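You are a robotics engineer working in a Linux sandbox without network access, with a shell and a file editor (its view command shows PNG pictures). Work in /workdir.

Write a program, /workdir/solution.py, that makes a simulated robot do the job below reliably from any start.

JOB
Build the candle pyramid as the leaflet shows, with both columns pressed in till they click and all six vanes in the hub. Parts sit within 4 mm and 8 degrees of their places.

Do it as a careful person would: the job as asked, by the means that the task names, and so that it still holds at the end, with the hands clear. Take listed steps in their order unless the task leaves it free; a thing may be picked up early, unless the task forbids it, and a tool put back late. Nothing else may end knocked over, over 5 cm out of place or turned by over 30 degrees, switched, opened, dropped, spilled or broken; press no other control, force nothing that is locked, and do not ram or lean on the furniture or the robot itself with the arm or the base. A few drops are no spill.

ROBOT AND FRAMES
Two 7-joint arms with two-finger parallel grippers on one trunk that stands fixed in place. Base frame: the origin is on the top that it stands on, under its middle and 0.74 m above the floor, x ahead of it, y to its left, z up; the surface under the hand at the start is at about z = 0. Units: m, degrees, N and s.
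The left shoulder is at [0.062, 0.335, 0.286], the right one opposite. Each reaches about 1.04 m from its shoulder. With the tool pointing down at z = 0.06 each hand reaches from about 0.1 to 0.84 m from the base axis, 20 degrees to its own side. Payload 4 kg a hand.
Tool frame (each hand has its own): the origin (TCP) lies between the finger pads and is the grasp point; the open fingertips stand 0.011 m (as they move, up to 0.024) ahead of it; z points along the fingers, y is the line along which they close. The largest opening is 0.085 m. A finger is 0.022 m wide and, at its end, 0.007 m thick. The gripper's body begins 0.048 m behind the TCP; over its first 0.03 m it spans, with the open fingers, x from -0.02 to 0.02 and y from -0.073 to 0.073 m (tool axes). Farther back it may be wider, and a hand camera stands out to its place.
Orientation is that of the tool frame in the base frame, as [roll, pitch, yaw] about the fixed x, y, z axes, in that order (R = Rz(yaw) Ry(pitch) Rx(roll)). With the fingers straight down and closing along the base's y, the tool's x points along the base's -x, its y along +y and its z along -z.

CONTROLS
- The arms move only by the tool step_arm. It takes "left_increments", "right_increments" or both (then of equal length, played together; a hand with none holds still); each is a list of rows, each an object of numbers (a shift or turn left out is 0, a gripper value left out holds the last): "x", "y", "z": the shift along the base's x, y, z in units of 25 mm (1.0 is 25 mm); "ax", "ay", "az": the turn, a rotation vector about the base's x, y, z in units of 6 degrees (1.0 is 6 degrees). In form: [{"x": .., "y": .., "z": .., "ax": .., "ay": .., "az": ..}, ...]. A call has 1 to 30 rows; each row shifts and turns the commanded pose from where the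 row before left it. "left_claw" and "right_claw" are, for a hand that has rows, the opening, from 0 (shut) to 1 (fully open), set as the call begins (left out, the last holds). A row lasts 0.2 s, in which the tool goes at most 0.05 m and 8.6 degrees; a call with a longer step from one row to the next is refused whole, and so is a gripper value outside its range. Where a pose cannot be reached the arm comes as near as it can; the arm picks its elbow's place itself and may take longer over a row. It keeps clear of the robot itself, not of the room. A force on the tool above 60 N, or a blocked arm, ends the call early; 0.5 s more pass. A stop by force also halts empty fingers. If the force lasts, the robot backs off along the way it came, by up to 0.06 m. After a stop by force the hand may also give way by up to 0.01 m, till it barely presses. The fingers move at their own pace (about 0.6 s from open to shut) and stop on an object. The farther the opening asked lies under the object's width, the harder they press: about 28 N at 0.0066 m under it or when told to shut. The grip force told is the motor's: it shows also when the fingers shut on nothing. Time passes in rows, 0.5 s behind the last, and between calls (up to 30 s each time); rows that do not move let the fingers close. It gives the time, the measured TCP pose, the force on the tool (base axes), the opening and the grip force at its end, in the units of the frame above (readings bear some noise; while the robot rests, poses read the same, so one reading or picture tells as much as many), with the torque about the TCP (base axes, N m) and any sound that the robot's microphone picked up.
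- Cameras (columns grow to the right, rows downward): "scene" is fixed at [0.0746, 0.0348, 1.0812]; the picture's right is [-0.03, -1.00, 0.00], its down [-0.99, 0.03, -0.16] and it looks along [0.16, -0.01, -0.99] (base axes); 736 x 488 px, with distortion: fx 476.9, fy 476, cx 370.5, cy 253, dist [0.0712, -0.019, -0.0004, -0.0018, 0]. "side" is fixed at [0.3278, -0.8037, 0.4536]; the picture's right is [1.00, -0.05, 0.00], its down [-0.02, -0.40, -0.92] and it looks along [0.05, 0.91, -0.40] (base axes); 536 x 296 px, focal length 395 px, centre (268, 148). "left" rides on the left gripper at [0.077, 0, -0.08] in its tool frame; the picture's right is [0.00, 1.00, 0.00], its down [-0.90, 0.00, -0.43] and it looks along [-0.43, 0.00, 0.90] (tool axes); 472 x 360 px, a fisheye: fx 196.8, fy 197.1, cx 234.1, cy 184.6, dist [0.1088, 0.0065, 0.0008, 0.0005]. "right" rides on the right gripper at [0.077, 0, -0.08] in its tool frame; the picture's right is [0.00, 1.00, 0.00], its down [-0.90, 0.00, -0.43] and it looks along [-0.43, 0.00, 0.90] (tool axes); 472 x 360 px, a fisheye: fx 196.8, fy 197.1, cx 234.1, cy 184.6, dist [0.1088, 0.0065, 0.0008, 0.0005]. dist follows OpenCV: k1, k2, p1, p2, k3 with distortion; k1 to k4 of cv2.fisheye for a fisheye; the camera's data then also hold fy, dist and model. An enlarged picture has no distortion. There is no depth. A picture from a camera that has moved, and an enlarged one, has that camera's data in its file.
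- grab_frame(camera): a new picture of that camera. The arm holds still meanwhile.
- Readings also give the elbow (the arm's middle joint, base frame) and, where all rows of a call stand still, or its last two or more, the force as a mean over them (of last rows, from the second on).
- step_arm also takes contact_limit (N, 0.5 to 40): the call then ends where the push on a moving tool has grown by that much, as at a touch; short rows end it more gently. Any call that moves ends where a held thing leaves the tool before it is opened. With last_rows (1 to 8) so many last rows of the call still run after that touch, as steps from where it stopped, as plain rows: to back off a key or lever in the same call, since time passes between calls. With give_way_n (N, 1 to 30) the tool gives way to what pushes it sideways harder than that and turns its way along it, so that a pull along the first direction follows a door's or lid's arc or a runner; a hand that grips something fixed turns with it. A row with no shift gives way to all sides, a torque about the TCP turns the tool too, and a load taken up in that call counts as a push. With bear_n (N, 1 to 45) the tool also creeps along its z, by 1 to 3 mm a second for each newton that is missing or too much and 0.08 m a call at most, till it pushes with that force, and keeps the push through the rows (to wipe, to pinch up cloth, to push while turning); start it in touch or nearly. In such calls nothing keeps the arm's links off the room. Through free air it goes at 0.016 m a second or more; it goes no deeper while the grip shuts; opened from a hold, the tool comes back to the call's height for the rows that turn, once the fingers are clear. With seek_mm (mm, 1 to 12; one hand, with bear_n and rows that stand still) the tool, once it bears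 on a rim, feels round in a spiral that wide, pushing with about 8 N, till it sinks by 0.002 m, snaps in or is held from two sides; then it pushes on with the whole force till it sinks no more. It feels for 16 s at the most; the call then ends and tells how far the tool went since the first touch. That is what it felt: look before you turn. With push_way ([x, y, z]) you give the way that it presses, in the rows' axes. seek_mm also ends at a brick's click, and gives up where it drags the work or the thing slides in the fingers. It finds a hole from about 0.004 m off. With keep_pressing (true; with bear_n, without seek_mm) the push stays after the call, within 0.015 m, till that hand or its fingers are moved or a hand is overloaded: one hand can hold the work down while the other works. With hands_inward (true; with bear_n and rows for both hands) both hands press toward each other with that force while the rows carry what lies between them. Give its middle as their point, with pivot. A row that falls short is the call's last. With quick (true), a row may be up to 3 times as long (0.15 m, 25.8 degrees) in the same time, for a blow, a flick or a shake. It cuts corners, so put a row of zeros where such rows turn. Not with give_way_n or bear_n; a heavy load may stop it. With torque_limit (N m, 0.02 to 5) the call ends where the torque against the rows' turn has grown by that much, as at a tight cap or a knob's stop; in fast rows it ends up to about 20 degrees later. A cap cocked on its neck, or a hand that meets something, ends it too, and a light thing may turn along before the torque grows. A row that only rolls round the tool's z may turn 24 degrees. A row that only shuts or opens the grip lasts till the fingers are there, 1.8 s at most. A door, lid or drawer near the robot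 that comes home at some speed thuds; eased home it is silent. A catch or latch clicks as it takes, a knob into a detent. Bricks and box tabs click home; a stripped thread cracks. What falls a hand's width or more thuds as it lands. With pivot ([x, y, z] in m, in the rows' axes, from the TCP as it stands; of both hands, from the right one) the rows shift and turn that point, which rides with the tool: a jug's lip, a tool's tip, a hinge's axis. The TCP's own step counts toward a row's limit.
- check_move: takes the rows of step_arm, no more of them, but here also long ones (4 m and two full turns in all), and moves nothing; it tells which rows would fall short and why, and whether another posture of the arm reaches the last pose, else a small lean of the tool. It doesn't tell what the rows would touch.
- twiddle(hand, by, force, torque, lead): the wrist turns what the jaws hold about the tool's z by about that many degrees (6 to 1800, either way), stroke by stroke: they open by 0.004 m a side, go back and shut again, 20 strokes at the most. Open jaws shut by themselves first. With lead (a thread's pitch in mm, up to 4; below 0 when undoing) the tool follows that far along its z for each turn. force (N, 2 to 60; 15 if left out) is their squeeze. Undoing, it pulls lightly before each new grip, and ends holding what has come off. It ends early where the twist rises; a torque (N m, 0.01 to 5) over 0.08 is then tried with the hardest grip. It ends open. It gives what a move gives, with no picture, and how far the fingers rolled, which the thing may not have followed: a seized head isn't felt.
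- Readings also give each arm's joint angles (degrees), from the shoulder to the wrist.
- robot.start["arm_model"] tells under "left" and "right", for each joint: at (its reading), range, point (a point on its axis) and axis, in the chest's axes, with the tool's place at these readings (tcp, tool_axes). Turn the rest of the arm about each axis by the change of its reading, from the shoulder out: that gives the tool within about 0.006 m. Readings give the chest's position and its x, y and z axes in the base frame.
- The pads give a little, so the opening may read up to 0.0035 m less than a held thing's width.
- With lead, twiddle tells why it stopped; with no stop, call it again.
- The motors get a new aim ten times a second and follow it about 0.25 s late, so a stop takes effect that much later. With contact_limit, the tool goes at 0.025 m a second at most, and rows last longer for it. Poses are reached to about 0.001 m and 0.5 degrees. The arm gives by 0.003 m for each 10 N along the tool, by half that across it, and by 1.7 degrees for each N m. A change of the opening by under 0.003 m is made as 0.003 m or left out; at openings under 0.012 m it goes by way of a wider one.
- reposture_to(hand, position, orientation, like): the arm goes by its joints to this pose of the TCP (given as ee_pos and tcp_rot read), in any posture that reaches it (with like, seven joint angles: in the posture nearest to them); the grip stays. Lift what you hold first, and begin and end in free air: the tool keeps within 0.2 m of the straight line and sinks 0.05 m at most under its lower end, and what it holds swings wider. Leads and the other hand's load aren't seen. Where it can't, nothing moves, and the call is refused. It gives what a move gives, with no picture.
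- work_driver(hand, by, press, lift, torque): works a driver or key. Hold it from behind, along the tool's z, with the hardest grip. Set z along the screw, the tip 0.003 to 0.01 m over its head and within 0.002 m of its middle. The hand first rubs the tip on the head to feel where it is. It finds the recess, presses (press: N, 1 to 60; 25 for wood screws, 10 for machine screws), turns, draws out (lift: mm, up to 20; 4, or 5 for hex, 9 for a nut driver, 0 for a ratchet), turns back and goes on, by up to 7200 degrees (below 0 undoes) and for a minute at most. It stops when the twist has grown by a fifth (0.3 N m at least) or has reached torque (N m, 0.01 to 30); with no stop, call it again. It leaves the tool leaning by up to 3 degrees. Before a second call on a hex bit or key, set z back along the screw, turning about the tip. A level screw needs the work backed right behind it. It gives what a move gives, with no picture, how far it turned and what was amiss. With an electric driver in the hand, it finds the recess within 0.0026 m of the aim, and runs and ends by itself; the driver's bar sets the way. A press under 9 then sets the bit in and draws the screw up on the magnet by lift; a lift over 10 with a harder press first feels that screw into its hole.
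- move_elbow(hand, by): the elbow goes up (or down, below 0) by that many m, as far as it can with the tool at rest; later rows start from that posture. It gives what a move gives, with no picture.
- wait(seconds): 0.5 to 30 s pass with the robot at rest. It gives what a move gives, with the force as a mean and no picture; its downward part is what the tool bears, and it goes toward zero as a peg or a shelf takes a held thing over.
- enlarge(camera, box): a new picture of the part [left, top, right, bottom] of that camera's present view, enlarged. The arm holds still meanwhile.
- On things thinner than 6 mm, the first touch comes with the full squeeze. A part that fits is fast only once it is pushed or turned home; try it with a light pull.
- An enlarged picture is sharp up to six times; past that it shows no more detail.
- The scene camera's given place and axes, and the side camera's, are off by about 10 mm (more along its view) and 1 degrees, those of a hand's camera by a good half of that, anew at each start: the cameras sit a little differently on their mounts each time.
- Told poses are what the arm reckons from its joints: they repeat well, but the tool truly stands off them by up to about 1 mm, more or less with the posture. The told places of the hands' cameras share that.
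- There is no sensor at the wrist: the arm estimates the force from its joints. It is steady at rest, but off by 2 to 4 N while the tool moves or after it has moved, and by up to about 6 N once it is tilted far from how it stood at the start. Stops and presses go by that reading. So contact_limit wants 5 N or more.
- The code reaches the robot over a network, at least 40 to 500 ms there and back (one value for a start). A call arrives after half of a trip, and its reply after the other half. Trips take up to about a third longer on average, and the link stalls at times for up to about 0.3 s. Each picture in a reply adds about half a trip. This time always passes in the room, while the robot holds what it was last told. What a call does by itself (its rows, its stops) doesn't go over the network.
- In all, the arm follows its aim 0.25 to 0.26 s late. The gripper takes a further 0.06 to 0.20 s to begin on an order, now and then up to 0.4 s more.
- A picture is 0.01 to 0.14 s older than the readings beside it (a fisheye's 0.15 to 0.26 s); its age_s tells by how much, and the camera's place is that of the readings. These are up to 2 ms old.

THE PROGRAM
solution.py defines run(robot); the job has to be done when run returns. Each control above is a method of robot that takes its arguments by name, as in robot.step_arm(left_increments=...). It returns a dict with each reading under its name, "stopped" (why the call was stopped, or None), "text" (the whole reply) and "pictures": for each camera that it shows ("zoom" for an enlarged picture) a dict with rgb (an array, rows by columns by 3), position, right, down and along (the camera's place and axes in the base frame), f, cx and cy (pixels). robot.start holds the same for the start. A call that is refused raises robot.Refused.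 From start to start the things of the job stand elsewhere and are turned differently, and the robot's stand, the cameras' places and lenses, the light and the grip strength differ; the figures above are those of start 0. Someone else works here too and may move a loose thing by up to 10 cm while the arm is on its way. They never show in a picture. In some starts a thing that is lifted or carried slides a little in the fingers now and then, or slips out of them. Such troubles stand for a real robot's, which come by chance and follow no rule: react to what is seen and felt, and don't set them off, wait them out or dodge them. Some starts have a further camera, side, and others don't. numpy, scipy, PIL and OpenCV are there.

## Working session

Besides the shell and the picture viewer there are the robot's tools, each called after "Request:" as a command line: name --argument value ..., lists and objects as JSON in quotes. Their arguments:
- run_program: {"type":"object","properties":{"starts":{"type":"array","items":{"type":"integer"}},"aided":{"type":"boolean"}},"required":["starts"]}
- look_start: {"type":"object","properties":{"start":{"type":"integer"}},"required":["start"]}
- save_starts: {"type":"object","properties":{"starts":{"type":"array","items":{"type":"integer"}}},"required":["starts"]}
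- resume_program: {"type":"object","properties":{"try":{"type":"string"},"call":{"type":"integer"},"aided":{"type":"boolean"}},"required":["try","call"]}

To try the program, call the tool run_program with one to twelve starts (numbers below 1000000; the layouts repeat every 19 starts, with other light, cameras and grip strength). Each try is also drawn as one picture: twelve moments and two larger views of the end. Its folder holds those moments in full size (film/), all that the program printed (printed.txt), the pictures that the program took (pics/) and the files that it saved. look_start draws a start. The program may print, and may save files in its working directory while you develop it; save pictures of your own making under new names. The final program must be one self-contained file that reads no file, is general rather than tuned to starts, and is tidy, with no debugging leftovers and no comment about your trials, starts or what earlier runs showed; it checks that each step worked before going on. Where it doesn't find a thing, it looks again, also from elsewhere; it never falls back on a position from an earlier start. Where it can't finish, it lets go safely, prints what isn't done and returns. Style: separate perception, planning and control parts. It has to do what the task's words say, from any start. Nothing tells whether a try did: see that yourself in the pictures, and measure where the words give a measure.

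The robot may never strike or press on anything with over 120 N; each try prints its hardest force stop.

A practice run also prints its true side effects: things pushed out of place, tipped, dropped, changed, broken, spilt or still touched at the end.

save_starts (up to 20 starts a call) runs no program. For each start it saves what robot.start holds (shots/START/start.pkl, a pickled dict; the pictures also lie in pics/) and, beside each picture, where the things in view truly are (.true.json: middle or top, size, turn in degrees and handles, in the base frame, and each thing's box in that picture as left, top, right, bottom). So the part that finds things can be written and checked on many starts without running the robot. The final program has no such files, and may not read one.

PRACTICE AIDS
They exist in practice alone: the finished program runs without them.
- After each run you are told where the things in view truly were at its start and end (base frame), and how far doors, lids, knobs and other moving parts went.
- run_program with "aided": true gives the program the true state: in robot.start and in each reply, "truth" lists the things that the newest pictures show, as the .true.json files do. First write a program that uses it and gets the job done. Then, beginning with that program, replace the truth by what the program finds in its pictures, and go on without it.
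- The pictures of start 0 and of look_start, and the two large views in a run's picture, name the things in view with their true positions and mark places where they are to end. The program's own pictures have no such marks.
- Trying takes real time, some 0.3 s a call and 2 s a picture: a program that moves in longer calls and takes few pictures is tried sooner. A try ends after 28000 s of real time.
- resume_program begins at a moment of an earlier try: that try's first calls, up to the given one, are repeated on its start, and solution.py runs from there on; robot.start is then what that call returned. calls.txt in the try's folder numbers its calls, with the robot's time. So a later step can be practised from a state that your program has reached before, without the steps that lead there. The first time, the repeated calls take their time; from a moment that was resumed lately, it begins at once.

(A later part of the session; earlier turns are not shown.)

```bash
cd /workdir && ls && wc -l src/*.py && ls dev && ls runs | tail -20
```

```text
dev
pics
runs
shots
solution.py
src
start0
view
   149 src/a_geometry.py
   154 src/b_shapes_core.py
   146 src/c_kit.py
   252 src/d_fit.py
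   135 src/e_room.py
   401 src/f_find.py
   305 src/g_motion.py
   446 src/h_grasp.py
   158 src/i_control.py
    99 src/j_mover.py
   198 src/k_scout.py
   283 src/l_fitter.py
   182 src/m_job.py
  2908 total
base.py
build.py
c1.py
c2.py
cf.py
col.py
d1.py
d10.py
d11.py
d12.py
d13.py
d14.py
d15.py
d16.py
d17.py
d18.py
d19.py
d2.py
d3.py
d4.py
d5.py
d6.py
d7.py
d8.py
d9.py
dbg.py
devbase.py
drop.py
dropall.sh
e1.py
e2.py
e3.py
e4.py
e5.py
e6.py
e7.py
e8.py
e9.py
e_1.py
ed.py
el.py
exp.py
f1.py
f2.py
fake.py
ins.py
k0.py
k1.py
kin.py
kn.py
lg.py
load.py
mont.py
mv.py
p1.py
p2.py
p3.py
p4.py
p5.py
p6.py
r1.py
rp.py
s1.py
sh1.py
sh2.py
sh3.py
show.py
sim.py
simall.sh
sm.py
sv.py
t1.py
tools.py
trace.py
v1.py
v2.py
v3.py
v4.py
v5.py
v6.py
v7.py
vs.py
w1.py
x1.py
x2.py
x3.py
sim_014_start0
sim_016_start0
sim_017_start19
sim_017_start20
sim_017_start21
sim_017_start22
sim_017_start23
sim_017_start24
sim_017_start25
sim_017_start26
sim_018_start27
sim_018_start28
sim_018_start29
sim_018_start30
sim_018_start31
sim_018_start32
sim_018_start33
sim_018_start35
sim_018_start36
sim_018_start37
```

```bash
cd /workdir && cat src/h_grasp.py
```

```text
# ======================================================================================================================
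# Planning 2: seats, grasps and views
# ======================================================================================================================

SPINS = {"vane": (0,), "bar": (0, 180)}
ANY_SPIN = range(0, 360, 15)
# Resting poses as (roll, pitch), in ranks: a part is fitted from the first rank, and turned over to it from the next.
RANKED_RESTS = {"column": [[(0, 90)]], "turntable": [[(0, 0), (0, 103)]], "tree": [[(0, 99)]],
                "toadstool": [[(0, 81)], [(0, 180)]], "candle": [[(0, 0), (0, 90)]], "bar": [[(0, 0)], [(90, 0)]],
                "knob": [[(0, 0)], [(0, 92)], [(0, 140)]], "hub": [[(0, 0), (0, 90)], [(0, 180)]],
                "vane": [[(-34, 9)], [(-86, -9)], [(164, 0)], [(134, 0)]]}
# Further poses, as (roll, pitch, height), from which a part settles into a resting pose when it is let go.
SETTLING = {("tree", (0, 99)): [(0, 70)], ("toadstool", (0, 81)): [(0, 105)], ("bar", (0, 0)): [(48, 0), (-48, 0)],
            ("knob", (0, 0)): [(0, 14), (0, 26)], ("hub", (0, 0)): [(0, 20), (0, 40)],
            ("vane", (-34, 9)): [(-50, 3), (0, 9), (15, 0, 0.008)], ("vane", (-86, -9)): [(-103, -9), (-118, -9)],
            ("vane", (164, 0)): [(180, 0)], ("vane", (134, 0)): [(110, 0)]}


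@dataclass(eq=False)
class Seat:
    """Where a part of one of some kinds belongs on its carrier, and how deep it goes in, in metres."""

    kinds: tuple
    carrier: Thing
    place: np.ndarray
    depth: float
    spins: tuple = ANY_SPIN
    part: Thing = None
    firm, pushes_due = True, 0

    @property
    def pose(self):
        return self.carrier.pose @ self.place

    @property
    def leeway(self):
        """How high a part may stand over the seat before it is pressed again."""
        return 0.003 if "knob" in self.kinds else 1.3 * MM

    @property
    def guides(self):
        """The things that tell where the seat is."""
        return [self.carrier]

    @property
    def stages(self):
        """The seats that a part passes on its way in, this one last."""
        return [self]

    def mouths(self):
        """The points where the part and the carrier first meet."""
        return carry(self.pose, MOUTHS[self.kinds[0]] * MM)

    def goals(self):
        return [self.pose @ spin(angle) for angle in self.spins]

    def nearest(self, where):
        """The seated pose that a part comes to from some pose with the least turning."""
        if self.kinds[0] in SPINS:
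            return max(self.goals(), key=lambda goal: goal[:3, 0] @ where[:3, 0])
        return pose(self.pose[:3, 3], turn_onto(where[:3, 2], self.pose[:3, 2]) @ where[:3, :3])

    def height_of(self, where, lenience=1.0):
        """How high a part stands over its seated pose; None if it isn't in the seat at all."""
        off = difference(self.nearest(where), where)
        in_line = norm(off[:2]) < lenience * 3 * MM and math.degrees(norm(off[3:])) < lenience * 7
        return off[2] if in_line and -3 * MM < off[2] < self.depth - 1.5 * MM else None

    def book(self, part):
        part.state, part.seat, self.part = FITTED, self, part


@dataclass(eq=False)
class BarSeat(Seat):
    """The cross bar goes over the shaft first, and then over the pins of both columns."""

    columns: list = None
    turntable: Thing = None
    on_shaft: bool = False

    @property
    def pose(self):
        a, b = (carry(column.pose, COLUMN_HEAD * MM * Z) for column in self.columns)
        middle = carry(self.turntable.pose, SHAFT_TOP * MM * Z) - self.depth * Z if self.on_shaft else (a + b) / 2
        return pose(middle, turn(Z, heading(a - b)))

    @property
    def firm(self):
        return not self.on_shaft

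    @property
    def guides(self):
        return [*self.columns, self.turntable][:2 + self.on_shaft]

    @property
    def stages(self):
        return [replace(self, depth=0.012, on_shaft=True), self]

    def mouths(self):
        return carry(self.pose, self.depth * Z + np.outer([0] if self.on_shaft else [-1, 1], COLUMN_REACH * MM * X))


class Spot(Seat):
    """A place on the mat where a part can be put down in one of its resting poses."""

    def __init__(self, kind, place):
        super().__init__((kind,), None, place, 0.0, SPINS.get(kind, ANY_SPIN))

    @property
    def pose(self):
        return self.place

    @property
    def guides(self):
        return []

    def mouths(self):
        return carry(self.pose, SHAPES[self.kinds[0]].middle[None])


MOUTHS = {kind: np.array([[0, 0, height]]) for kind, height in (
    ("column", 0), ("turntable", BEARING_DEPTH), ("tree", FIGURE_PEG), ("candle", CUP_DEPTH), ("knob", KNOB_DEPTH),
    ("hub", HUB_DEPTH), ("vane", 0))}


def leaflet_steps(room):
    """The seats of the pyramid, step by step as the leaflet numbers them."""
    (base,), (turntable,), (hub,), columns = (room.all(kind) for kind in ("base", "turntable", "hub", "column"))

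    def seats(kinds, carriers, places, depth, **more):
        return [Seat(kinds, carrier, pose(np.array(place[:3]) * MM, turn(Z, sum(place[3:]))), depth * MM, **more)
                for carrier in carriers for place in places]

    return [seats(("column",), [base], [(side * COLUMN_REACH, 0, BASE_TOP) for side in (1, -1)], COLUMN_PEG),
            seats(("turntable",), [base], [(0, 0, BEARING_TOP - BEARING_DEPTH)], BEARING_DEPTH, spins=range(30, 360, 60)),
            seats(("tree", "toadstool"), [turntable], ring(DISC_REACH, 3, z=DISC_TOP - FIGURE_PEG), FIGURE_PEG),
            seats(("candle",), [base], [(*at, CUP_TOP - CUP_DEPTH) for at in CUPS], CUP_DEPTH),
            [BarSeat(("bar",), base, None, (COLUMN_TOP - COLUMN_HEAD) * MM, SPINS["bar"], None, columns, turntable)],
            seats(("knob",), columns, [(0, 0, COLUMN_TOP - KNOB_DEPTH)], KNOB_DEPTH),
            seats(("hub",), [turntable], [(0, 0, SHAFT_TOP - HUB_DEPTH)], HUB_DEPTH),
            seats(("vane",), [hub], [(*at, 60 * k) for k, at in enumerate(ring(HUB_REACH, 6, z=HUB_TOP))], VANE_PEG,
                  spins=SPINS["vane"])]


@dataclass(eq=False)
class Grasp:
    """The tool's pose in a part's frame, with the part's width there."""

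    tool: np.ndarray
    width: float
    cost: float

    @property
    def release(self):
        return max(self.width + 0.007, 0.015)


def grasps(point, width, bites, tilts, side=0.0, roll=0.0, corner=0.0, cost=0.0):
    """Grasps whose fingertips pass a point by some bites, at some tilts; the first of each is liked best.

    Lengths are in mm. Well tilted fingers take the point that far toward their lower corner.
    """
    return [Grasp(pose(np.array(point) * MM, turn(X, roll) @ hand_turn(side, tilt))
                  @ pose([-corner * MM * np.sign(tilt) * (abs(tilt) > 20), 0, bite * MM - fingertip(width * MM)]),
                  width * MM, cost + 0.8 * abs(tilt - tilts[0]) + 6 * (bites[0] - bite) ** 0.7)
            for bite in bites for tilt in tilts]


def vane_grasps(bites, tilts, roll=0.0):
    """Grasps on a vane's stem, with the camera on the peg's side or, less liked, on the blade's."""
    along, width = (19, 9.4) if roll % 180 else (11.5, 7.9)
    return [grasp for side, cost in ((180, 0), (0, 30))
            for grasp in grasps((along, 0, 4.7), width, bites, tilts, side, roll, cost=cost)]


def askew(choice):
    """Some grasps and, less liked, the same with the hand turned a little about its fingers or shifted across them."""
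    return [replace(grasp, tool=grasp.tool @ change, cost=grasp.cost + cost) for grasp in choice
            for change, cost in ((np.eye(4), 0), (spin(25), 50), (spin(-25), 50), (pose(0.005 * X), 45), (pose(-0.005 * X), 45))]


def grasps_along(stations, bites, tilts):
    """Grasps on the axis of a round part at some (height, width, cost)."""
    return [grasp for height, width, cost in stations for grasp in grasps((0, 0, height), width, bites, tilts, cost=cost)]


def grasps_by_ends(length, bites):
    return [grasp for roll in (90, -90) for grasp in grasps((0, 0, length / 2), length, bites, (0,), roll=roll, cost=60)]


PIN_GRASP, = grasps((0, 0, COLUMN_HEAD), 6, (-1.5,), (0,))
SHAFT_GRASP, = grasps((0, 0, 165), 6, (5,), (0,))
GRASPS = {
    "column": [PIN_GRASP] + grasps((0, 0, 113), 18, (3, 0), (45, 20, -20, 0), cost=150),
    "turntable": [SHAFT_GRASP] + grasps((0, 0, 165), 6, (5,), (20, -20), cost=16)
    + grasps((0, 0, 96), 14, (4, 0), (45, 60), cost=60),
    "tree": grasps((0, 0, 17), 21.2, (5, 3), (25, 35, 45), corner=3)
    + grasps((0, 0, 17), 21.2, (3, 1.5), (45, 55, 65), cost=25),
    "toadstool": grasps((0, 0, 27.5), 21.2, (7, 3, 1.5), (25, 35, 45, 55, 65)),
    "candle": grasps((0, 0, 40), 14, (6, 0), (0, 15, -15, 30, 45)),
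    "bar": grasps((0, 0, 5), 24, (3.2,), (0,)) + grasps((0, 0, 5), 24, (1.5,), (12, -12), cost=30),
    "knob": grasps((0, 0, 7.6), 18.8, (5, 3.5), (0, 12, -12, 30, -30, 45, -45), corner=4.5),
    "hub": grasps((0, 0, 11), 55.6, (6, 2), (0, 15, -15, 30, -30, 45)),
    "vane": vane_grasps((3, 2, 1), (0, 10, -10))}
THUMBS = {kind: grasps((0, 0, height), 0, (0,), (0,))[0] for kind, height in (
    ("column", COLUMN_TOP), ("turntable", SHAFT_TOP), ("candle", 60.3), ("knob", 17), ("hub", HUB_TOP), ("vane", 9.4))}
LOOKOUTS = {"bar": (0, 35, 0), "hub": (-30, 0, 0)}
ACROSS = (90, 70, 110, 50, 130)
SHIFTING_GRASPS = {
    "column": askew(grasps_along(((64, 12.8, 0), (96, 18, 10), (31, 18, 10), (119, 18, 30), (8, 18, 30), (139, 6, 80)), (4,), ACROSS)),
    "turntable": askew(grasps_along(((100, 14, 20), (62, 6, 20), (140, 6, 60)), (4,), (*ACROSS, 30))),
    "tree": askew(grasps_along([(17, 21.2, 0)], (5, 2), (*ACROSS, 0, 15, 150))
                  + grasps_along(((34, 17, 30), (4, 14.8, 40), (44, 12.8, 50), (-5, 6, 80)), (3.5, 1.5), (100, 80, 120))),
    "toadstool": askew(grasps_along([(27.5, 21.2, 0)], (5, 2), (*ACROSS, 0, 15, 150, 180))
                       + grasps_along(((12, 14.8, 30), (2, 14.8, 40)), (3.5, 1.5), (80, 100, 60)) + grasps_by_ends(35, (3,))),
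    "candle": askew(grasps_along(((30, 14, 0), (48, 14, 0), (12, 14, 0)), (3,), ACROSS) + grasps_by_ends(60.3, (4,))),
    "bar": [grasp for roll, width in ((0, 24), (90, 10), (-90, 10)) for x in (0, -35, 35, -62, 62)
            for grasp in grasps((x, 0, 5), width, (3.2, 0), (0, 20, -20), roll=roll, cost=abs(x))],
    "knob": askew(grasps((0, 0, 7.6), 18.8, (3.5, 2), (90, 65, 110, 130, 155, 180, 0, 30), corner=3)),
    "hub": askew(grasps((0, 0, 11), 55.6, (6, 0), (90, 65, 112, 135, 155, 180)) + grasps_by_ends(HUB_TOP, (-12,))),
    "vane": [grasp for roll in (0, 90, -90, 180) for grasp in vane_grasps((3.5, 1.5), (0, 25, -25, 45, -45), roll)]
    + [grasp for side in (90, -90) for tilt in range(-90, 91, 15)
       for grasp in grasps((0, 0, -4 - 0.1 * abs(tilt)), 7.8, (3,), (tilt,), side, 180, cost=20)]}


@dataclass(eq=False)
class Plan:
    """How a part is taken: by which hand, with which tool pose in the part's frame, and with which opening."""

    part: Thing
    hand: str
    grasp: Grasp
    tool: np.ndarray
    grip: np.ndarray
    opening: float
    cost: float
    seat: Seat = None


def backed(tool, distance):
    return tool @ pose(-distance * Z)


def pick_path(part, tool):
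    """Tool poses from where the fingers are clear of a part to where they grasp it."""
    clear = 0.05 - carry(inverse(tool), part.corners)[:, 2].min()
    return [backed(tool, distance) for distance in (max(clear, 0.045), 0.02, 0.007, 0)]


def span(part, tool, width):
    """How wide apart the fingers have to pass a part to reach a tool pose in its frame."""
    seen = carry(inverse(tool), part.shape.skin)
    passed = seen[(np.abs(seen[:, :2]) < [0.011, width / 2 + 0.012]).all(1) & (seen[:, 2] < fingertip(width))]
    return 2 * np.abs(passed[:, 1]).max(initial=width / 2)


def twist_path(part, tool, angle):
    """The poses of a tool, given in a part's frame, that turns the part about its axis by an angle."""
    return [part.pose @ spin(a) @ tool for a in np.linspace(0, angle, 1 + math.ceil(abs(angle) / 30))]


def seat_path(seat, goal, grip):
    """Tool poses from well above a seat to where the held part sits in it."""
    entry = seat.stages[0].pose[2, 3] + seat.stages[0].depth - seat.pose[2, 3]
    return [shifted(goal @ inverse(grip), height * Z) for height in (entry + 0.07, entry + 0.03, entry, 0.007, 0)]


def lookout(kind, tool):
    """A tool pose shifted so that the held part doesn't hide what is under it from its own hand's camera."""
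    return shifted(tool, tool[:3, :3] @ LOOKOUTS.get(kind, (0, 0, 0)) * [MM, MM, 0])


class Planner:
    """Chooses how to take parts and how to turn them at their seats.

    Spaces are given for each hand. Failures count the vain tries for each part, (part, hand) and (part, hand, grasp).
    OPENINGS are (how much wider than a part the fingers come, how far off its middle, cost).
    """

    OPENINGS = ((0.014, 0, 0), (0.008, 0, 12), (0.008, 0.0025, 40), (0.008, -0.0025, 40))

    def __init__(self, spaces, failures):
        self.spaces, self.failures, self.known = spaces, failures, {}

    def _distrust(self, part, hand, grasp):
        return 25 * self.failures[part, hand] + 30 * self.failures[part, hand, grasp]

    def closeness(self, path, opening):
        """A cost that grows as the hand comes near things on a path, without end where it would touch."""
        cost = 0.0
        for tool, worth in zip(path[::-1], (0.5, 1, 1, 1, 1)):
            gap = self.spaces["left"].hand_gap(tool, opening)
            if gap < 0.9 * MM:
                return math.inf
            cost += worth * (0.06 / gap + 800 * max(0.0, 0.012 - gap))
        return cost

    def ranked(self, hand, options):
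        """Yields some (cost, stops, result) as (cost, result), by rising cost when the arm's posture is counted too."""
        ways = cheapest_first(((cost, rest) for cost, *rest in options), lambda way: self.spaces[hand].posture(way[0])[1])
        return ((cost, result) for cost, (_, result) in ways)

    def cheapest(self, hand, options):
        return next(self.ranked(hand, options), (math.inf, None))

    def picks(self, part, grasp, twist=0.0):
        """The ways to make a grasp, as (cost, stops, (tool, grip, opening)). A lying vane rights itself in the fingers."""
        level = heading(part.pose[2, :3]) if lean(part.pose) > 20 else 0.0
        roll = wrap(math.degrees(math.atan2(*part.pose[2, 1:3]) - math.atan2(*-grasp.tool[1:3, 2])))
        by_stem = part.kind == "vane" and abs(grasp.tool[0, 1]) < 0.5
        slants = {-np.clip(roll, -most, most) for most in (0, 7, 14, 22, 32)} if by_stem else (0,)
        options = []
        for angle, slant in itertools.product(SPINS.get(part.kind, np.array(ANY_SPIN) + level), slants):
            pads = pose(carry(grasp.tool, (fingertip(grasp.width) - 0.003) * Z))
            tool = spin(angle) @ pads @ pose(rot=turn(X, slant)) @ inverse(pads) @ grasp.tool
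            world = part.pose @ tool
            tilt, slope = 180 - lean(world), math.degrees(math.asin(abs(world[2, 1])))
            if tilt < 72 and (slope < 16 or part.kind in SPINS or lean(part.pose) < 45):
                width, count = span(part, tool, grasp.width), len(options)
                for room, aside, cost in self.OPENINGS:
                    if not aside or len(options) == count:
                        moved = tool @ pose(aside * Y)
                        path = pick_path(part, part.pose @ moved)
                        cost += self.closeness(path, width + room) + 0.3 * slope + 1.5 * abs(slant) + max(0, tilt - 45)
                        if cost < math.inf:
                            result = moved, inverse(spin(angle) @ grasp.tool), width + room
                            options.append((cost, [path[0], *twist_path(part, moved, twist)], result))
        return options

    def landings(self, seats, grip, opening):
        """The ways to bring a held part to some seats, as (cost, stops, (seat, goal))."""
        paths = [(seat_path(seat, goal, grip), (seat, goal)) for seat in seats for goal in seat.goals()
                 for _, slope, down in [goal[2, :3] @ grip[:3, :3].T] if down < -0.3 and abs(slope) < 0.72]
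        options = [(self.closeness(path, opening) + abs(path[0][2, 1]) * 40, [path[0], path[-1]], result)
                   for path, result in paths]
        return [option for option in options if option[0] < math.inf]

    def _landing(self, seats, grasp, hand):
        """The cheapest landing for a grasp, as (cost, (seat, goal))."""
        key = tuple(seats), grasp
            options = self.landings(seats, inverse(grasp.tool), grasp.release)
            self.known[key] = {each: self.cheapest(each, options) for each in HANDS}
        return self.known[key][hand]

    def transfer(self, part, seats, choice=None):
        """The best plan to take a part straight to one of some seats, with some choice of grasps; None if there is none."""
        best = None
        for grasp in sorted(choice or GRASPS[part.kind], key=lambda g: g.cost):
            settled = best and not self.failures[part, best.hand]
            if settled and grasp.cost > best.grasp.cost + min(40.0, best.cost - 80):
                break
            picks = self.picks(part, grasp)
            for hand in HANDS if picks else ():
                taking, pick = self.cheapest(hand, picks)
                landing, place = self._landing(seats, grasp, hand) if pick else (math.inf, None)
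                cost = grasp.cost + taking + landing + self._distrust(part, hand, grasp)
                if cost < (best.cost if best else math.inf):
                    best = Plan(part, hand, grasp, *pick, cost, place[0])
        return best

    def touch(self, part, grasp, twist=0.0):
        """The best plan to make a grasp on a part that stays where it is, and to twist it; None if there is none."""
        picks = self.picks(part, grasp, twist)
        plans = [Plan(part, hand, grasp, *pick, cost + self._distrust(part, hand, grasp))
                 for hand in HANDS for cost, pick in [self.cheapest(hand, picks)] if pick]
        return min(plans, key=lambda plan: plan.cost, default=None)

    def sites(self):
        """Poses on the mat, turned every way, at the places in easy reach that are farthest from everything."""
        space = self.spaces["left"]
        places = np.array(list(itertools.product(np.arange(0.16, 0.55, 0.02), np.arange(-0.5, 0.51, 0.02), [MM])))
        room = np.minimum(cKDTree(space.points[space.points[:, 2] < 0.25, :2]).query(places[:, :2])[0],
                          np.min([offset - places @ normal - 0.04 for normal, offset in space.walls], 0))
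        ease = np.minimum(room, 0.11) - 0.03 * np.abs(places[:, 1]) - 0.08 * np.abs(places[:, 0] - 0.36)
        chosen = []
        for place in places[np.argsort(-ease)]:
            if len(chosen) < 4 and all(norm(place - other) > 0.13 for other in chosen):
                chosen.append(place)
        return [pose(place, turn(Z, yaw)) for place in chosen for yaw in range(0, 360, 45)]

    def spots(self, kind, rest, sites):
        """The spots from which a part comes to some rest at some sites."""
        return [Spot(kind, site @ resting(kind, *way)) for site in sites for way in [rest, *SETTLING.get((kind, rest), ())]]

    def plan(self, part, seats, moves):
        """A plan for the first of so many moves that bring a part to one of some seats; None if there is none.

        The moves before the last put it down at a clear site, each time in a rest of a better rank.
        """
        kind = part.kind
        if moves == 1:
            return self.transfer(part, seats)
        for rest in sum(RANKED_RESTS[kind][moves - 2:moves - 1], []):
            if (kind, rest) not in self.known:
                sites = self.sites[::1 if kind in SPINS or rest[1] % 180 else 8]
                plans = ((self.plan(Thing(kind, site @ resting(kind, *rest)), seats, moves - 1), site) for site in sites)
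                best = sorted(((plan.cost, site) for plan, site in plans if plan), key=lambda entry: entry[0])[:12]
                self.known[kind, rest] = self.spots(kind, rest, [site for _, site in best])
            if plan := self.transfer(part, self.known[kind, rest], GRASPS[kind] + SHIFTING_GRASPS[kind]):
                return plan
        return None


def view_pose(target, side, elevation, distance):
    """The tool pose whose camera looks at a target from a heading and an elevation, past the fingers."""
    rot = hand_turn(side, 64.5 + 16 - elevation)
    return pose(eye_at(target, side, elevation, distance) - rot @ MOUNT[:3, 3], rot)


def eye_at(target, side, elevation, distance):
    return target + turn(Z, side) @ turn(Y, -elevation) @ X * distance


def views_about(side, elevation, distance, sides=(0, 20, -20, 45, -45, 75, -75)):
    """A view and those near it, as (heading, elevation, distance, cost)."""
    return [(side + a, elevation + b, distance + c, 0.7 * abs(a) + 1.5 * abs(b) + 300 * abs(c))
            for a in sides for b in (0, -12, 12) for c in (0, -0.05, 0.05)]


def watch_cost(eye, mouths, first_eye, used, shown, blockers):
    """How poorly an eye adds to a first one and some used ones in seeing where some (shape, pose) meet at the mouths."""
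    cost = 0.0
    for mouth in mouths:
        near = [entry for entry in shown if norm(carry(entry[1], entry[0].skin[::4]) - mouth).min() < 0.02]
        for shape, where in near:
            others = [*blockers, *(entry for entry in shown if entry[1] is not where)]
            cost += 240 * (1 - shape.visible(where, eye, others, mouth, 0.024)) ** 2 / len(near)
        across = abs(math.sin(math.radians(heading(eye - mouth) - heading(first_eye - mouth))))
        cost += 30 * (1 - across) + 3 * max(0.0, 50 - angle_between(eye - mouth, first_eye - mouth))
        cost += sum(2.5 * max(0.0, 35 - angle_between(eye - mouth, other - mouth)) for other in used)
    return cost / len(mouths)


def watch_views(within_reach, mouths, *scene):
    """Views of a joint for the free hand, as (heading, elevation, distance, cost); the scene is as for watch_cost."""
    target, views = mouths.mean(0), []
    for side, elevation in itertools.product(range(0, 360, 20), (15, 27, 40, 55)):
        distances = [d for d in (0.23, 0.28, 0.34) if within_reach(view_pose(target, side, elevation, d))]
        if distances:
            cost = watch_cost(eye_at(target, side, elevation, distances[0]), mouths, *scene)
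            views += [(side, elevation, d, cost + 0.5 * abs(elevation - 27) + 250 * (d - 0.23)) for d in distances]
    return views
```

```bash
cd /workdir && cat src/g_motion.py
```

```text
# ======================================================================================================================
# Planning 1: postures and ways of the arms
# ======================================================================================================================

SWINGS = np.arange(-70.0, 71.0, 10.0)
TRAVEL_HEIGHTS = (0.13, 0.19, 0.25, 0.31, 0.37, 0.43)


def cheapest_first(options, rest_of_cost):
    """Yields (cost, option) by rising cost, from some (part of the cost, option); the rest is reckoned only if needed."""
    queue = sorted((cost, k, False, option) for k, (cost, option) in enumerate(options))
    while queue:
        cost, k, whole, option = heapq.heappop(queue)
        if whole:
            yield cost, option
        elif (total := cost + rest_of_cost(option)) < math.inf:
            heapq.heappush(queue, (total, k, True, option))


class Arm:
    """Shoulder, elbow and wrist as a ball joint, a hinge and a ball joint."""

    GIRTHS, ELBOW = np.array([70, 60, 55, 55, 55, 60, 72, 60, 50, 48, 52, 62, 50]) * MM, 6

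    def __init__(self, model, chest):
        points, axes, frame = np.array(model["point"]), unit(model["axis"]), np.eye(4)
        straight = []
        for point, axis, at in zip(points, axes, model["at"]):
            straight.append((carry(frame, point), frame[:3, :3] @ axis))
            rot = turn(axis, -at)
            frame = frame @ pose(point - rot @ point, rot)
        self.signs = np.array([np.sign(axis[2 if i % 2 == 0 else 1]) for i, (_, axis) in enumerate(straight)])
        heights = [point[2] for point, _ in straight]
        self.shoulder = np.array([straight[0][0][0], straight[0][0][1], heights[1]]) + chest
        self.upper, self.fore = heights[3] - heights[1], heights[5] - heights[3]
        self.hand = carry(frame, model["tcp"])[2] - heights[5]
        self.limits = np.array(model["range"])

    def _links(self, joints):
        """The tool's pose, the elbow, the wrist and the joints' axes."""
        rot, rots = np.eye(3), []
        for k, angle in enumerate(np.radians(joints * self.signs)):
            c, s = math.cos(angle), math.sin(angle)
            rot = rot @ ([[c, 0, s], [0, 1, 0], [-s, 0, c]] if k % 2 else [[c, -s, 0], [s, c, 0], [0, 0, 1]])
            rots.append(rot)
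        elbow = self.shoulder + self.upper * rots[1][:, 2]
        wrist = elbow + self.fore * rots[3][:, 2]
        axes = np.array([r[:, 1 if k % 2 else 2] for k, r in enumerate(rots)]) * self.signs[:, None]
        return pose(wrist + self.hand * rot[:, 2], rot * [-1, -1, 1]), elbow, wrist, axes

    @property
    def foot(self):
        """The pillar and the shoulder as balls, (middles, radii), with the room that the robot keeps round them."""
        return np.linspace(self.shoulder * [1, 1, 0], self.shoulder, 12), np.array([59, 59] + [67] * 6 + [70, 76, 80, 80]) * MM

    def tool(self, joints):
        return self._links(joints)[0]

    def balls(self, joints):
        """The middles of the balls that stand for the links; GIRTHS are their radii."""
        tool, elbow, wrist, _ = self._links(joints)
        return np.vstack([np.linspace(self.shoulder, elbow, 7), np.linspace(elbow, wrist, 6)[1:],
                          wrist + 0.07 * tool[:3, 2]])

    def follow(self, joints, tools):
        """The postures that the least joint motion passes through, or None if the way can't be followed."""
        out = []
        for goal in tools:
            for _ in range(2):
                tool, elbow, wrist, axes = self._links(joints)
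                levers = tool[:3, 3] - np.array([self.shoulder] * 3 + [elbow] + [wrist] * 3)
                error = np.concatenate([goal[:3, 3] - tool[:3, 3], np.cross(tool[:3, :3].T, goal[:3, :3].T).sum(0) / 2])
                rates = np.hstack([np.cross(axes, levers), axes])
                step = np.degrees(rates @ np.linalg.solve(rates.T @ rates + 1e-6 * np.eye(6), error))
                joints = joints + step
                if np.abs(step).max() > 16 or self.slack(joints) < -2:
                    return None
            out.append(joints)
        return np.array(out)

    @staticmethod
    def _ball_joint(rots, flip):
        """The z, y, z angles of rotations, with the y angle of the given sign."""
        bend = flip * np.arccos(np.clip(rots[:, 2, 2], -1, 1))
        return np.degrees([np.arctan2(flip * rots[:, 1, 2], flip * rots[:, 0, 2]), bend,
                           np.arctan2(flip * rots[:, 2, 1], -flip * rots[:, 2, 0])]).T

    def postures(self, tool):
        """The joint angles [wrist flip, swing, joint] for a tool pose, or None; swing 0 has the elbow highest."""
        wrist = tool[:3, 3] - self.hand * tool[:3, 2]
        span = norm(wrist - self.shoulder)
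        cos_bend = (span ** 2 - self.upper ** 2 - self.fore ** 2) / (2 * self.upper * self.fore)
        if abs(cos_bend) >= 0.97:
            return None
        way = (wrist - self.shoulder) / span
        up = unit(Z - way[2] * way)
        along = (span ** 2 + self.upper ** 2 - self.fore ** 2) / (2 * span)
        a = np.radians(SWINGS)[:, None]
        out = np.cos(a) * up + np.sin(a) * np.cross(way, up)
        elbows = self.shoulder + along * way + math.sqrt(self.upper ** 2 - along ** 2) * out
        upper, fore, hinge = unit(elbows - self.shoulder), unit(wrist - elbows), np.cross(out, way)
        at_shoulder = np.stack([np.cross(hinge, upper), hinge, upper], 2)
        at_wrist = np.stack([np.cross(hinge, fore), hinge, fore], 1) @ (tool[:3, :3] * [-1, -1, 1])
        bend = np.full((len(SWINGS), 1), math.degrees(math.acos(cos_bend)))
        forward, backward = (self._ball_joint(at_shoulder, flip) for flip in (1, -1))
        first = np.where(np.abs(forward[:, 2:]) <= 90, forward, backward)
        return np.array([np.hstack([first, bend, self._ball_joint(at_wrist, flip)]) for flip in (1, -1)]) * self.signs

    def slack(self, joints):
        """How far the joint nearest to an end of its range is from it."""
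        return np.minimum(joints - self.limits[:, 0], self.limits[:, 1] - joints).min(-1)


class Space:
    """What one arm has to keep clear of: the top, walls as (normal, offset), and clouds as (points, radius)."""

    CUBE = 0.015

    def __init__(self, arm, joints, clouds, walls):
        self.arm, self.joints, self.walls = arm, joints, walls
        clouds = [(points, radius) for points, radius in clouds if len(points)]
        self.points = np.vstack([points for points, _ in clouds]).astype(np.float32)
        self.radii = np.concatenate([np.broadcast_to(radius, len(points)) for points, radius in clouds])
        thick = self.radii > 0.02
        self.thick, self.thin = (self.points[thick], self.radii[thick]), cKDTree(self.points[~thick])
        cubes = np.floor(self.points / self.CUBE)
        _, first, self.cube_of = np.unique(cubes @ [1, 256, 256 ** 2], return_index=True, return_inverse=True)
        self.cube_middles, self.cube_radii = (cubes[first] + 0.5) * self.CUBE, np.zeros(len(first))
        np.maximum.at(self.cube_radii, self.cube_of, self.radii + 0.87 * self.CUBE)

    def _room_gap(self, points, radii=0.0):
        return min(np.min(offset - points @ normal - radii) for normal, offset in self.walls)

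    def ball_gap(self, centres, radii):
        """How far some balls are from everything, up to 0.05 m."""
        thin = self.thin.query(centres, distance_upper_bound=np.max(radii) + 0.05)[0] - radii
        thick = (norm(centres[:, None] - self.thick[0]) - self.thick[1]).min(1) - radii
        return min(thin.min(), thick.min(), np.min(centres[:, 2] - radii), self._room_gap(centres, radii), 0.05)

    def arm_gap(self, joints):
        return self.ball_gap(self.arm.balls(joints)[3:], Arm.GIRTHS[3:])

    def hand_gap(self, tool, opening):
        """How far the hand is from everything, up to 0.03 m."""
        blocks, corners = gripper_blocks(opening), carry(tool, gripper_shape(opening).corners)
        gap = min(corners[:, 2].min(), self._room_gap(corners), 0.03)

        def gaps(points, radii):
            local = (points - tool[:3, 3]) @ tool[:3, :3]
            local[:, 1] = np.abs(local[:, 1])
            outside = np.maximum(np.maximum(blocks[:, 0:6:2] - local[:, None], local[:, None] - blocks[:, 1:6:2]), 0)
            across = np.maximum(np.hypot(outside[..., 0], outside[..., 1]) - blocks[:, 6], 0)
            return np.hypot(across, outside[..., 2]).min(1) - radii

        beyond = (np.abs(carry(inverse(tool), self.cube_middles) - [0.022, 0, -0.117]) - [0.077, 0.076, 0.143]).max(1)
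        near = beyond - self.cube_radii < gap
        if gap > 0 and near.any():
            least = gaps(self.cube_middles[near], self.cube_radii[near])
            near[near] = least < min(gap, least.min() + 1.74 * self.CUBE)
            chosen = np.flatnonzero(near[self.cube_of])
            gap = gaps(self.points[chosen], self.radii[chosen]).min(initial=gap)
        return gap

    def gap(self, tool, opening, load):
        """How far the hand and its load, as points in the tool's frame, are from everything."""
        gap = self.hand_gap(tool, opening)
        return gap if load is None else min(gap, self.ball_gap(carry(tool, load), 0.0))

    def posture(self, tools):
        """The best posture for the first of some tool poses from which the others are reached, and its cost."""
        postures = [self.arm.postures(tool) for tool in tools]
        if any(p is None for p in postures):
            return None, math.inf
        postures = np.array(postures)
        slack = self.arm.slack(postures).min(0)
        jump = np.abs(np.diff(postures[..., 3:], axis=0)).max((0, 3)) if len(tools) > 1 else 0
        travel = np.abs(postures[0] - self.joints).max(-1)
        cost = (0.2 * np.abs(SWINGS) + 0.1 * np.abs(postures[0, ..., 2]) + 1.5 * np.maximum(0, 25 - slack)
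                + np.array([[0], [30]]) + 0.1 * travel + np.where((slack < 7) | (jump > 60), math.inf, 0))
        wrist = tools[0][:3, 3] - self.arm.hand * tools[0][:3, 2]
        cost += 400 * max(0.0, -wrist[1] * np.sign(self.arm.shoulder[1]) - 0.03)
        best = None, math.inf
        for flip, swing in list(zip(*np.unravel_index(np.argsort(cost, None), cost.shape)))[:12]:
            if cost[flip, swing] >= best[1]:
                break
            gap = min(self.arm_gap(joints) for joints in postures[:, flip, swing])
            total = cost[flip, swing] + 500 * (0.05 - gap)
            if gap > 0.02 and total < best[1]:
                best = postures[0, flip, swing], total
        return best

    def trace(self, joints, stops):
        """The postures along straight moves through some tool poses, or None if the arm can't make them safely."""
        path = self.arm.follow(joints, line(self.arm.tool(joints), *stops))
        if path is None or self.arm.slack(path).min() < min(4, self.arm.slack(joints) - 0.5):
            return None
        least = min(0.008, self.arm_gap(joints) - 0.002)
        return path if all(self.arm_gap(posture) >= least for posture in path[::-2]) else None

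    def free(self, tools, opening, load, margin):
        return all(self.gap(tool, opening, load) >= margin for tool in tools)

    def _swing(self, start, end, opening, load):
        """The postures in which a move by the joints is made, leg by leg, or None if it isn't free."""
        path = np.linspace(start, end, 2 + int(np.abs(end - start).sum() / 4))
        tools = [self.arm.tool(joints) for joints in path]
        tilts = [180 - lean(tool) for tool in tools]
        if load is not None and max(tilts) > max(tilts[0], tilts[-1]) + 15:
            return None
        least = min(0.01, self.arm_gap(start) - 0.002)
        if any(self.arm_gap(joints) < least for joints in path) or not self.free(tools, opening, load, 0.027):
            return None
        return self._legs(path, np.array([tool[:3, 3] for tool in tools]))

    def _legs(self, path, places):
        """Splits a path till the tool keeps near the straight line of each leg."""
        chord = np.linspace(places[0], places[-1], len(places))
        if norm(places - chord).max() < 0.15 and places[:, 2].min() > chord[:, 2].min() - 0.035:
            return [path[-1]]
        half = len(path) // 2
        return self._legs(path[:half + 1], places[:half + 1]) + self._legs(path[half:], places[half:])

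    def route(self, stops, opening, load, floor):
        """Steps that bring the tool to the first stop, in a posture that reaches the others; None if there are none.

        A step is a tool pose to go to in a straight line, or a posture to go to by the joints.
        Hand and load travel above the floor.
        """
        here, straight, ends = self.arm.tool(self.joints), None, []
        best, _ = self.posture(stops)
        if best is None:
            return None
        lowest = min(here[2, 3], stops[0][2, 3])
        floor += 0.025 if load is None else max(0.025, -(load @ here[2, :3]).min(), -(load @ stops[0][2, :3]).min())
        floor = max(lowest, floor if norm(here[:2, 3] - stops[0][:2, 3]) > 0.04 else 0)
        for height in [floor, *(h for h in TRAVEL_HEIGHTS if h > floor + 0.02)]:
            start, rise = self._exit(self.joints, here, height, opening, load)
            end, _ = self._exit(best, stops[0], height, opening, load)
            if start is None or end is None:
                continue
            for way, posture in self._straight_ways(rise, start, end, stops, opening, load):
                straight = straight or way
                if norm(self.arm.balls(posture) - self.arm.balls(best)).max() < 0.1:
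                    return way
            posture, _ = self.posture([end, *stops])
            if posture is not None and self.trace(posture, stops) is not None:
                ends.append((start, rise, posture))
                legs = self._swing(rise, posture, opening, load)
                if legs:
                    return [start, *legs, stops[0]]
        if straight or not ends:
            return straight
        return self._detour(ends[-2:], stops[0], opening, load)

    def _exit(self, joints, tool, height, opening, load):
        """A pose at some height that a free straight move leads to, and its posture: right above, if there is room."""
        least, top = min(0.003, self.gap(tool, opening, load) - MM), raised(tool, height)
        home = heading(self.arm.shoulder - tool[:3, 3])
        asides = [length * turn(Z, home + angle)[:, 0] for length in (0.05, 0.1, 0.16) for angle in (0, 45, -45, 90, -90, 180)]
        fallback = None, None
        for aside in [np.zeros(3), *asides]:
            out = shifted(top, aside)
            roomy = self.gap(out, opening, load) > 0.027
            if (roomy or not aside.any()) and self.free(line(tool, out), opening, load, least):
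                path = self.trace(joints, [out])
                if path is not None and (roomy or out[2, 3] < tool[2, 3] + 0.001):
                    return out, path[-1]
                fallback = fallback if path is None else (out, path[-1])
        return fallback

    def _straight_ways(self, joints, start, end, stops, opening, load):
        """Free routes of straight moves, with the hand turning the short way or the long way, and their last postures.

        In these the arm picks its elbow's place itself, so the longer they are, the more room the elbow needs.
        """
        elbow_room = 0.008 + 0.15 * norm(start[:3, 3] - end[:3, 3])
        margin = min(0.015, 0.2 * norm(start[:3, 3] - end[:3, 3]) + 0.03 * norm(difference(start, end)[3:]))
        middle = between(start, end, 0.5)
        for vias in ([], [pose(middle[:3, 3], turn(Z, 180) @ middle[:3, :3])]):
            way = [start, *vias, end]
            path = self.trace(joints, [*way[1:], stops[0]])
            if path is None or self.arm.slack(path).min() < min(8, self.arm.slack(joints) - 0.5):
                continue
            elbows = np.array([self.arm.balls(posture)[Arm.ELBOW] for posture in path[::-2]])
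            if (self._room_gap(elbows, Arm.GIRTHS[Arm.ELBOW]) > elbow_room and self.trace(path[-1], stops) is not None
                    and self.free(line(*way), opening, load, margin)):
                yield [*way, stops[0]], path[-1]

    def _detour(self, ends, stop, opening, load):
        """A route by way of one more posture, for one of some (tool pose, first posture, last posture)."""
        chance = np.random.default_rng(0)
        for attempt in range(80):
            start, first, last = ends[attempt % len(ends)]
            halfway = first + chance.uniform(0.2, 0.8) * (last - first)
            tool = raised(shifted(self.arm.tool(halfway), chance.normal(0, 0.02 + attempt * 0.0015, 3)), start[2, 3])
            postures = self.arm.postures(tool)
            via = None if postures is None else postures[0, chance.integers(2, len(SWINGS) - 2)]
            if via is not None and self.arm.slack(via) > 8 and np.abs(via - halfway).max() < 110:
                out = self._swing(first, via, opening, load)
                back = out and self._swing(via, last, opening, load)
                if back:
                    return [start, *out, *back, stop]
        return None
```

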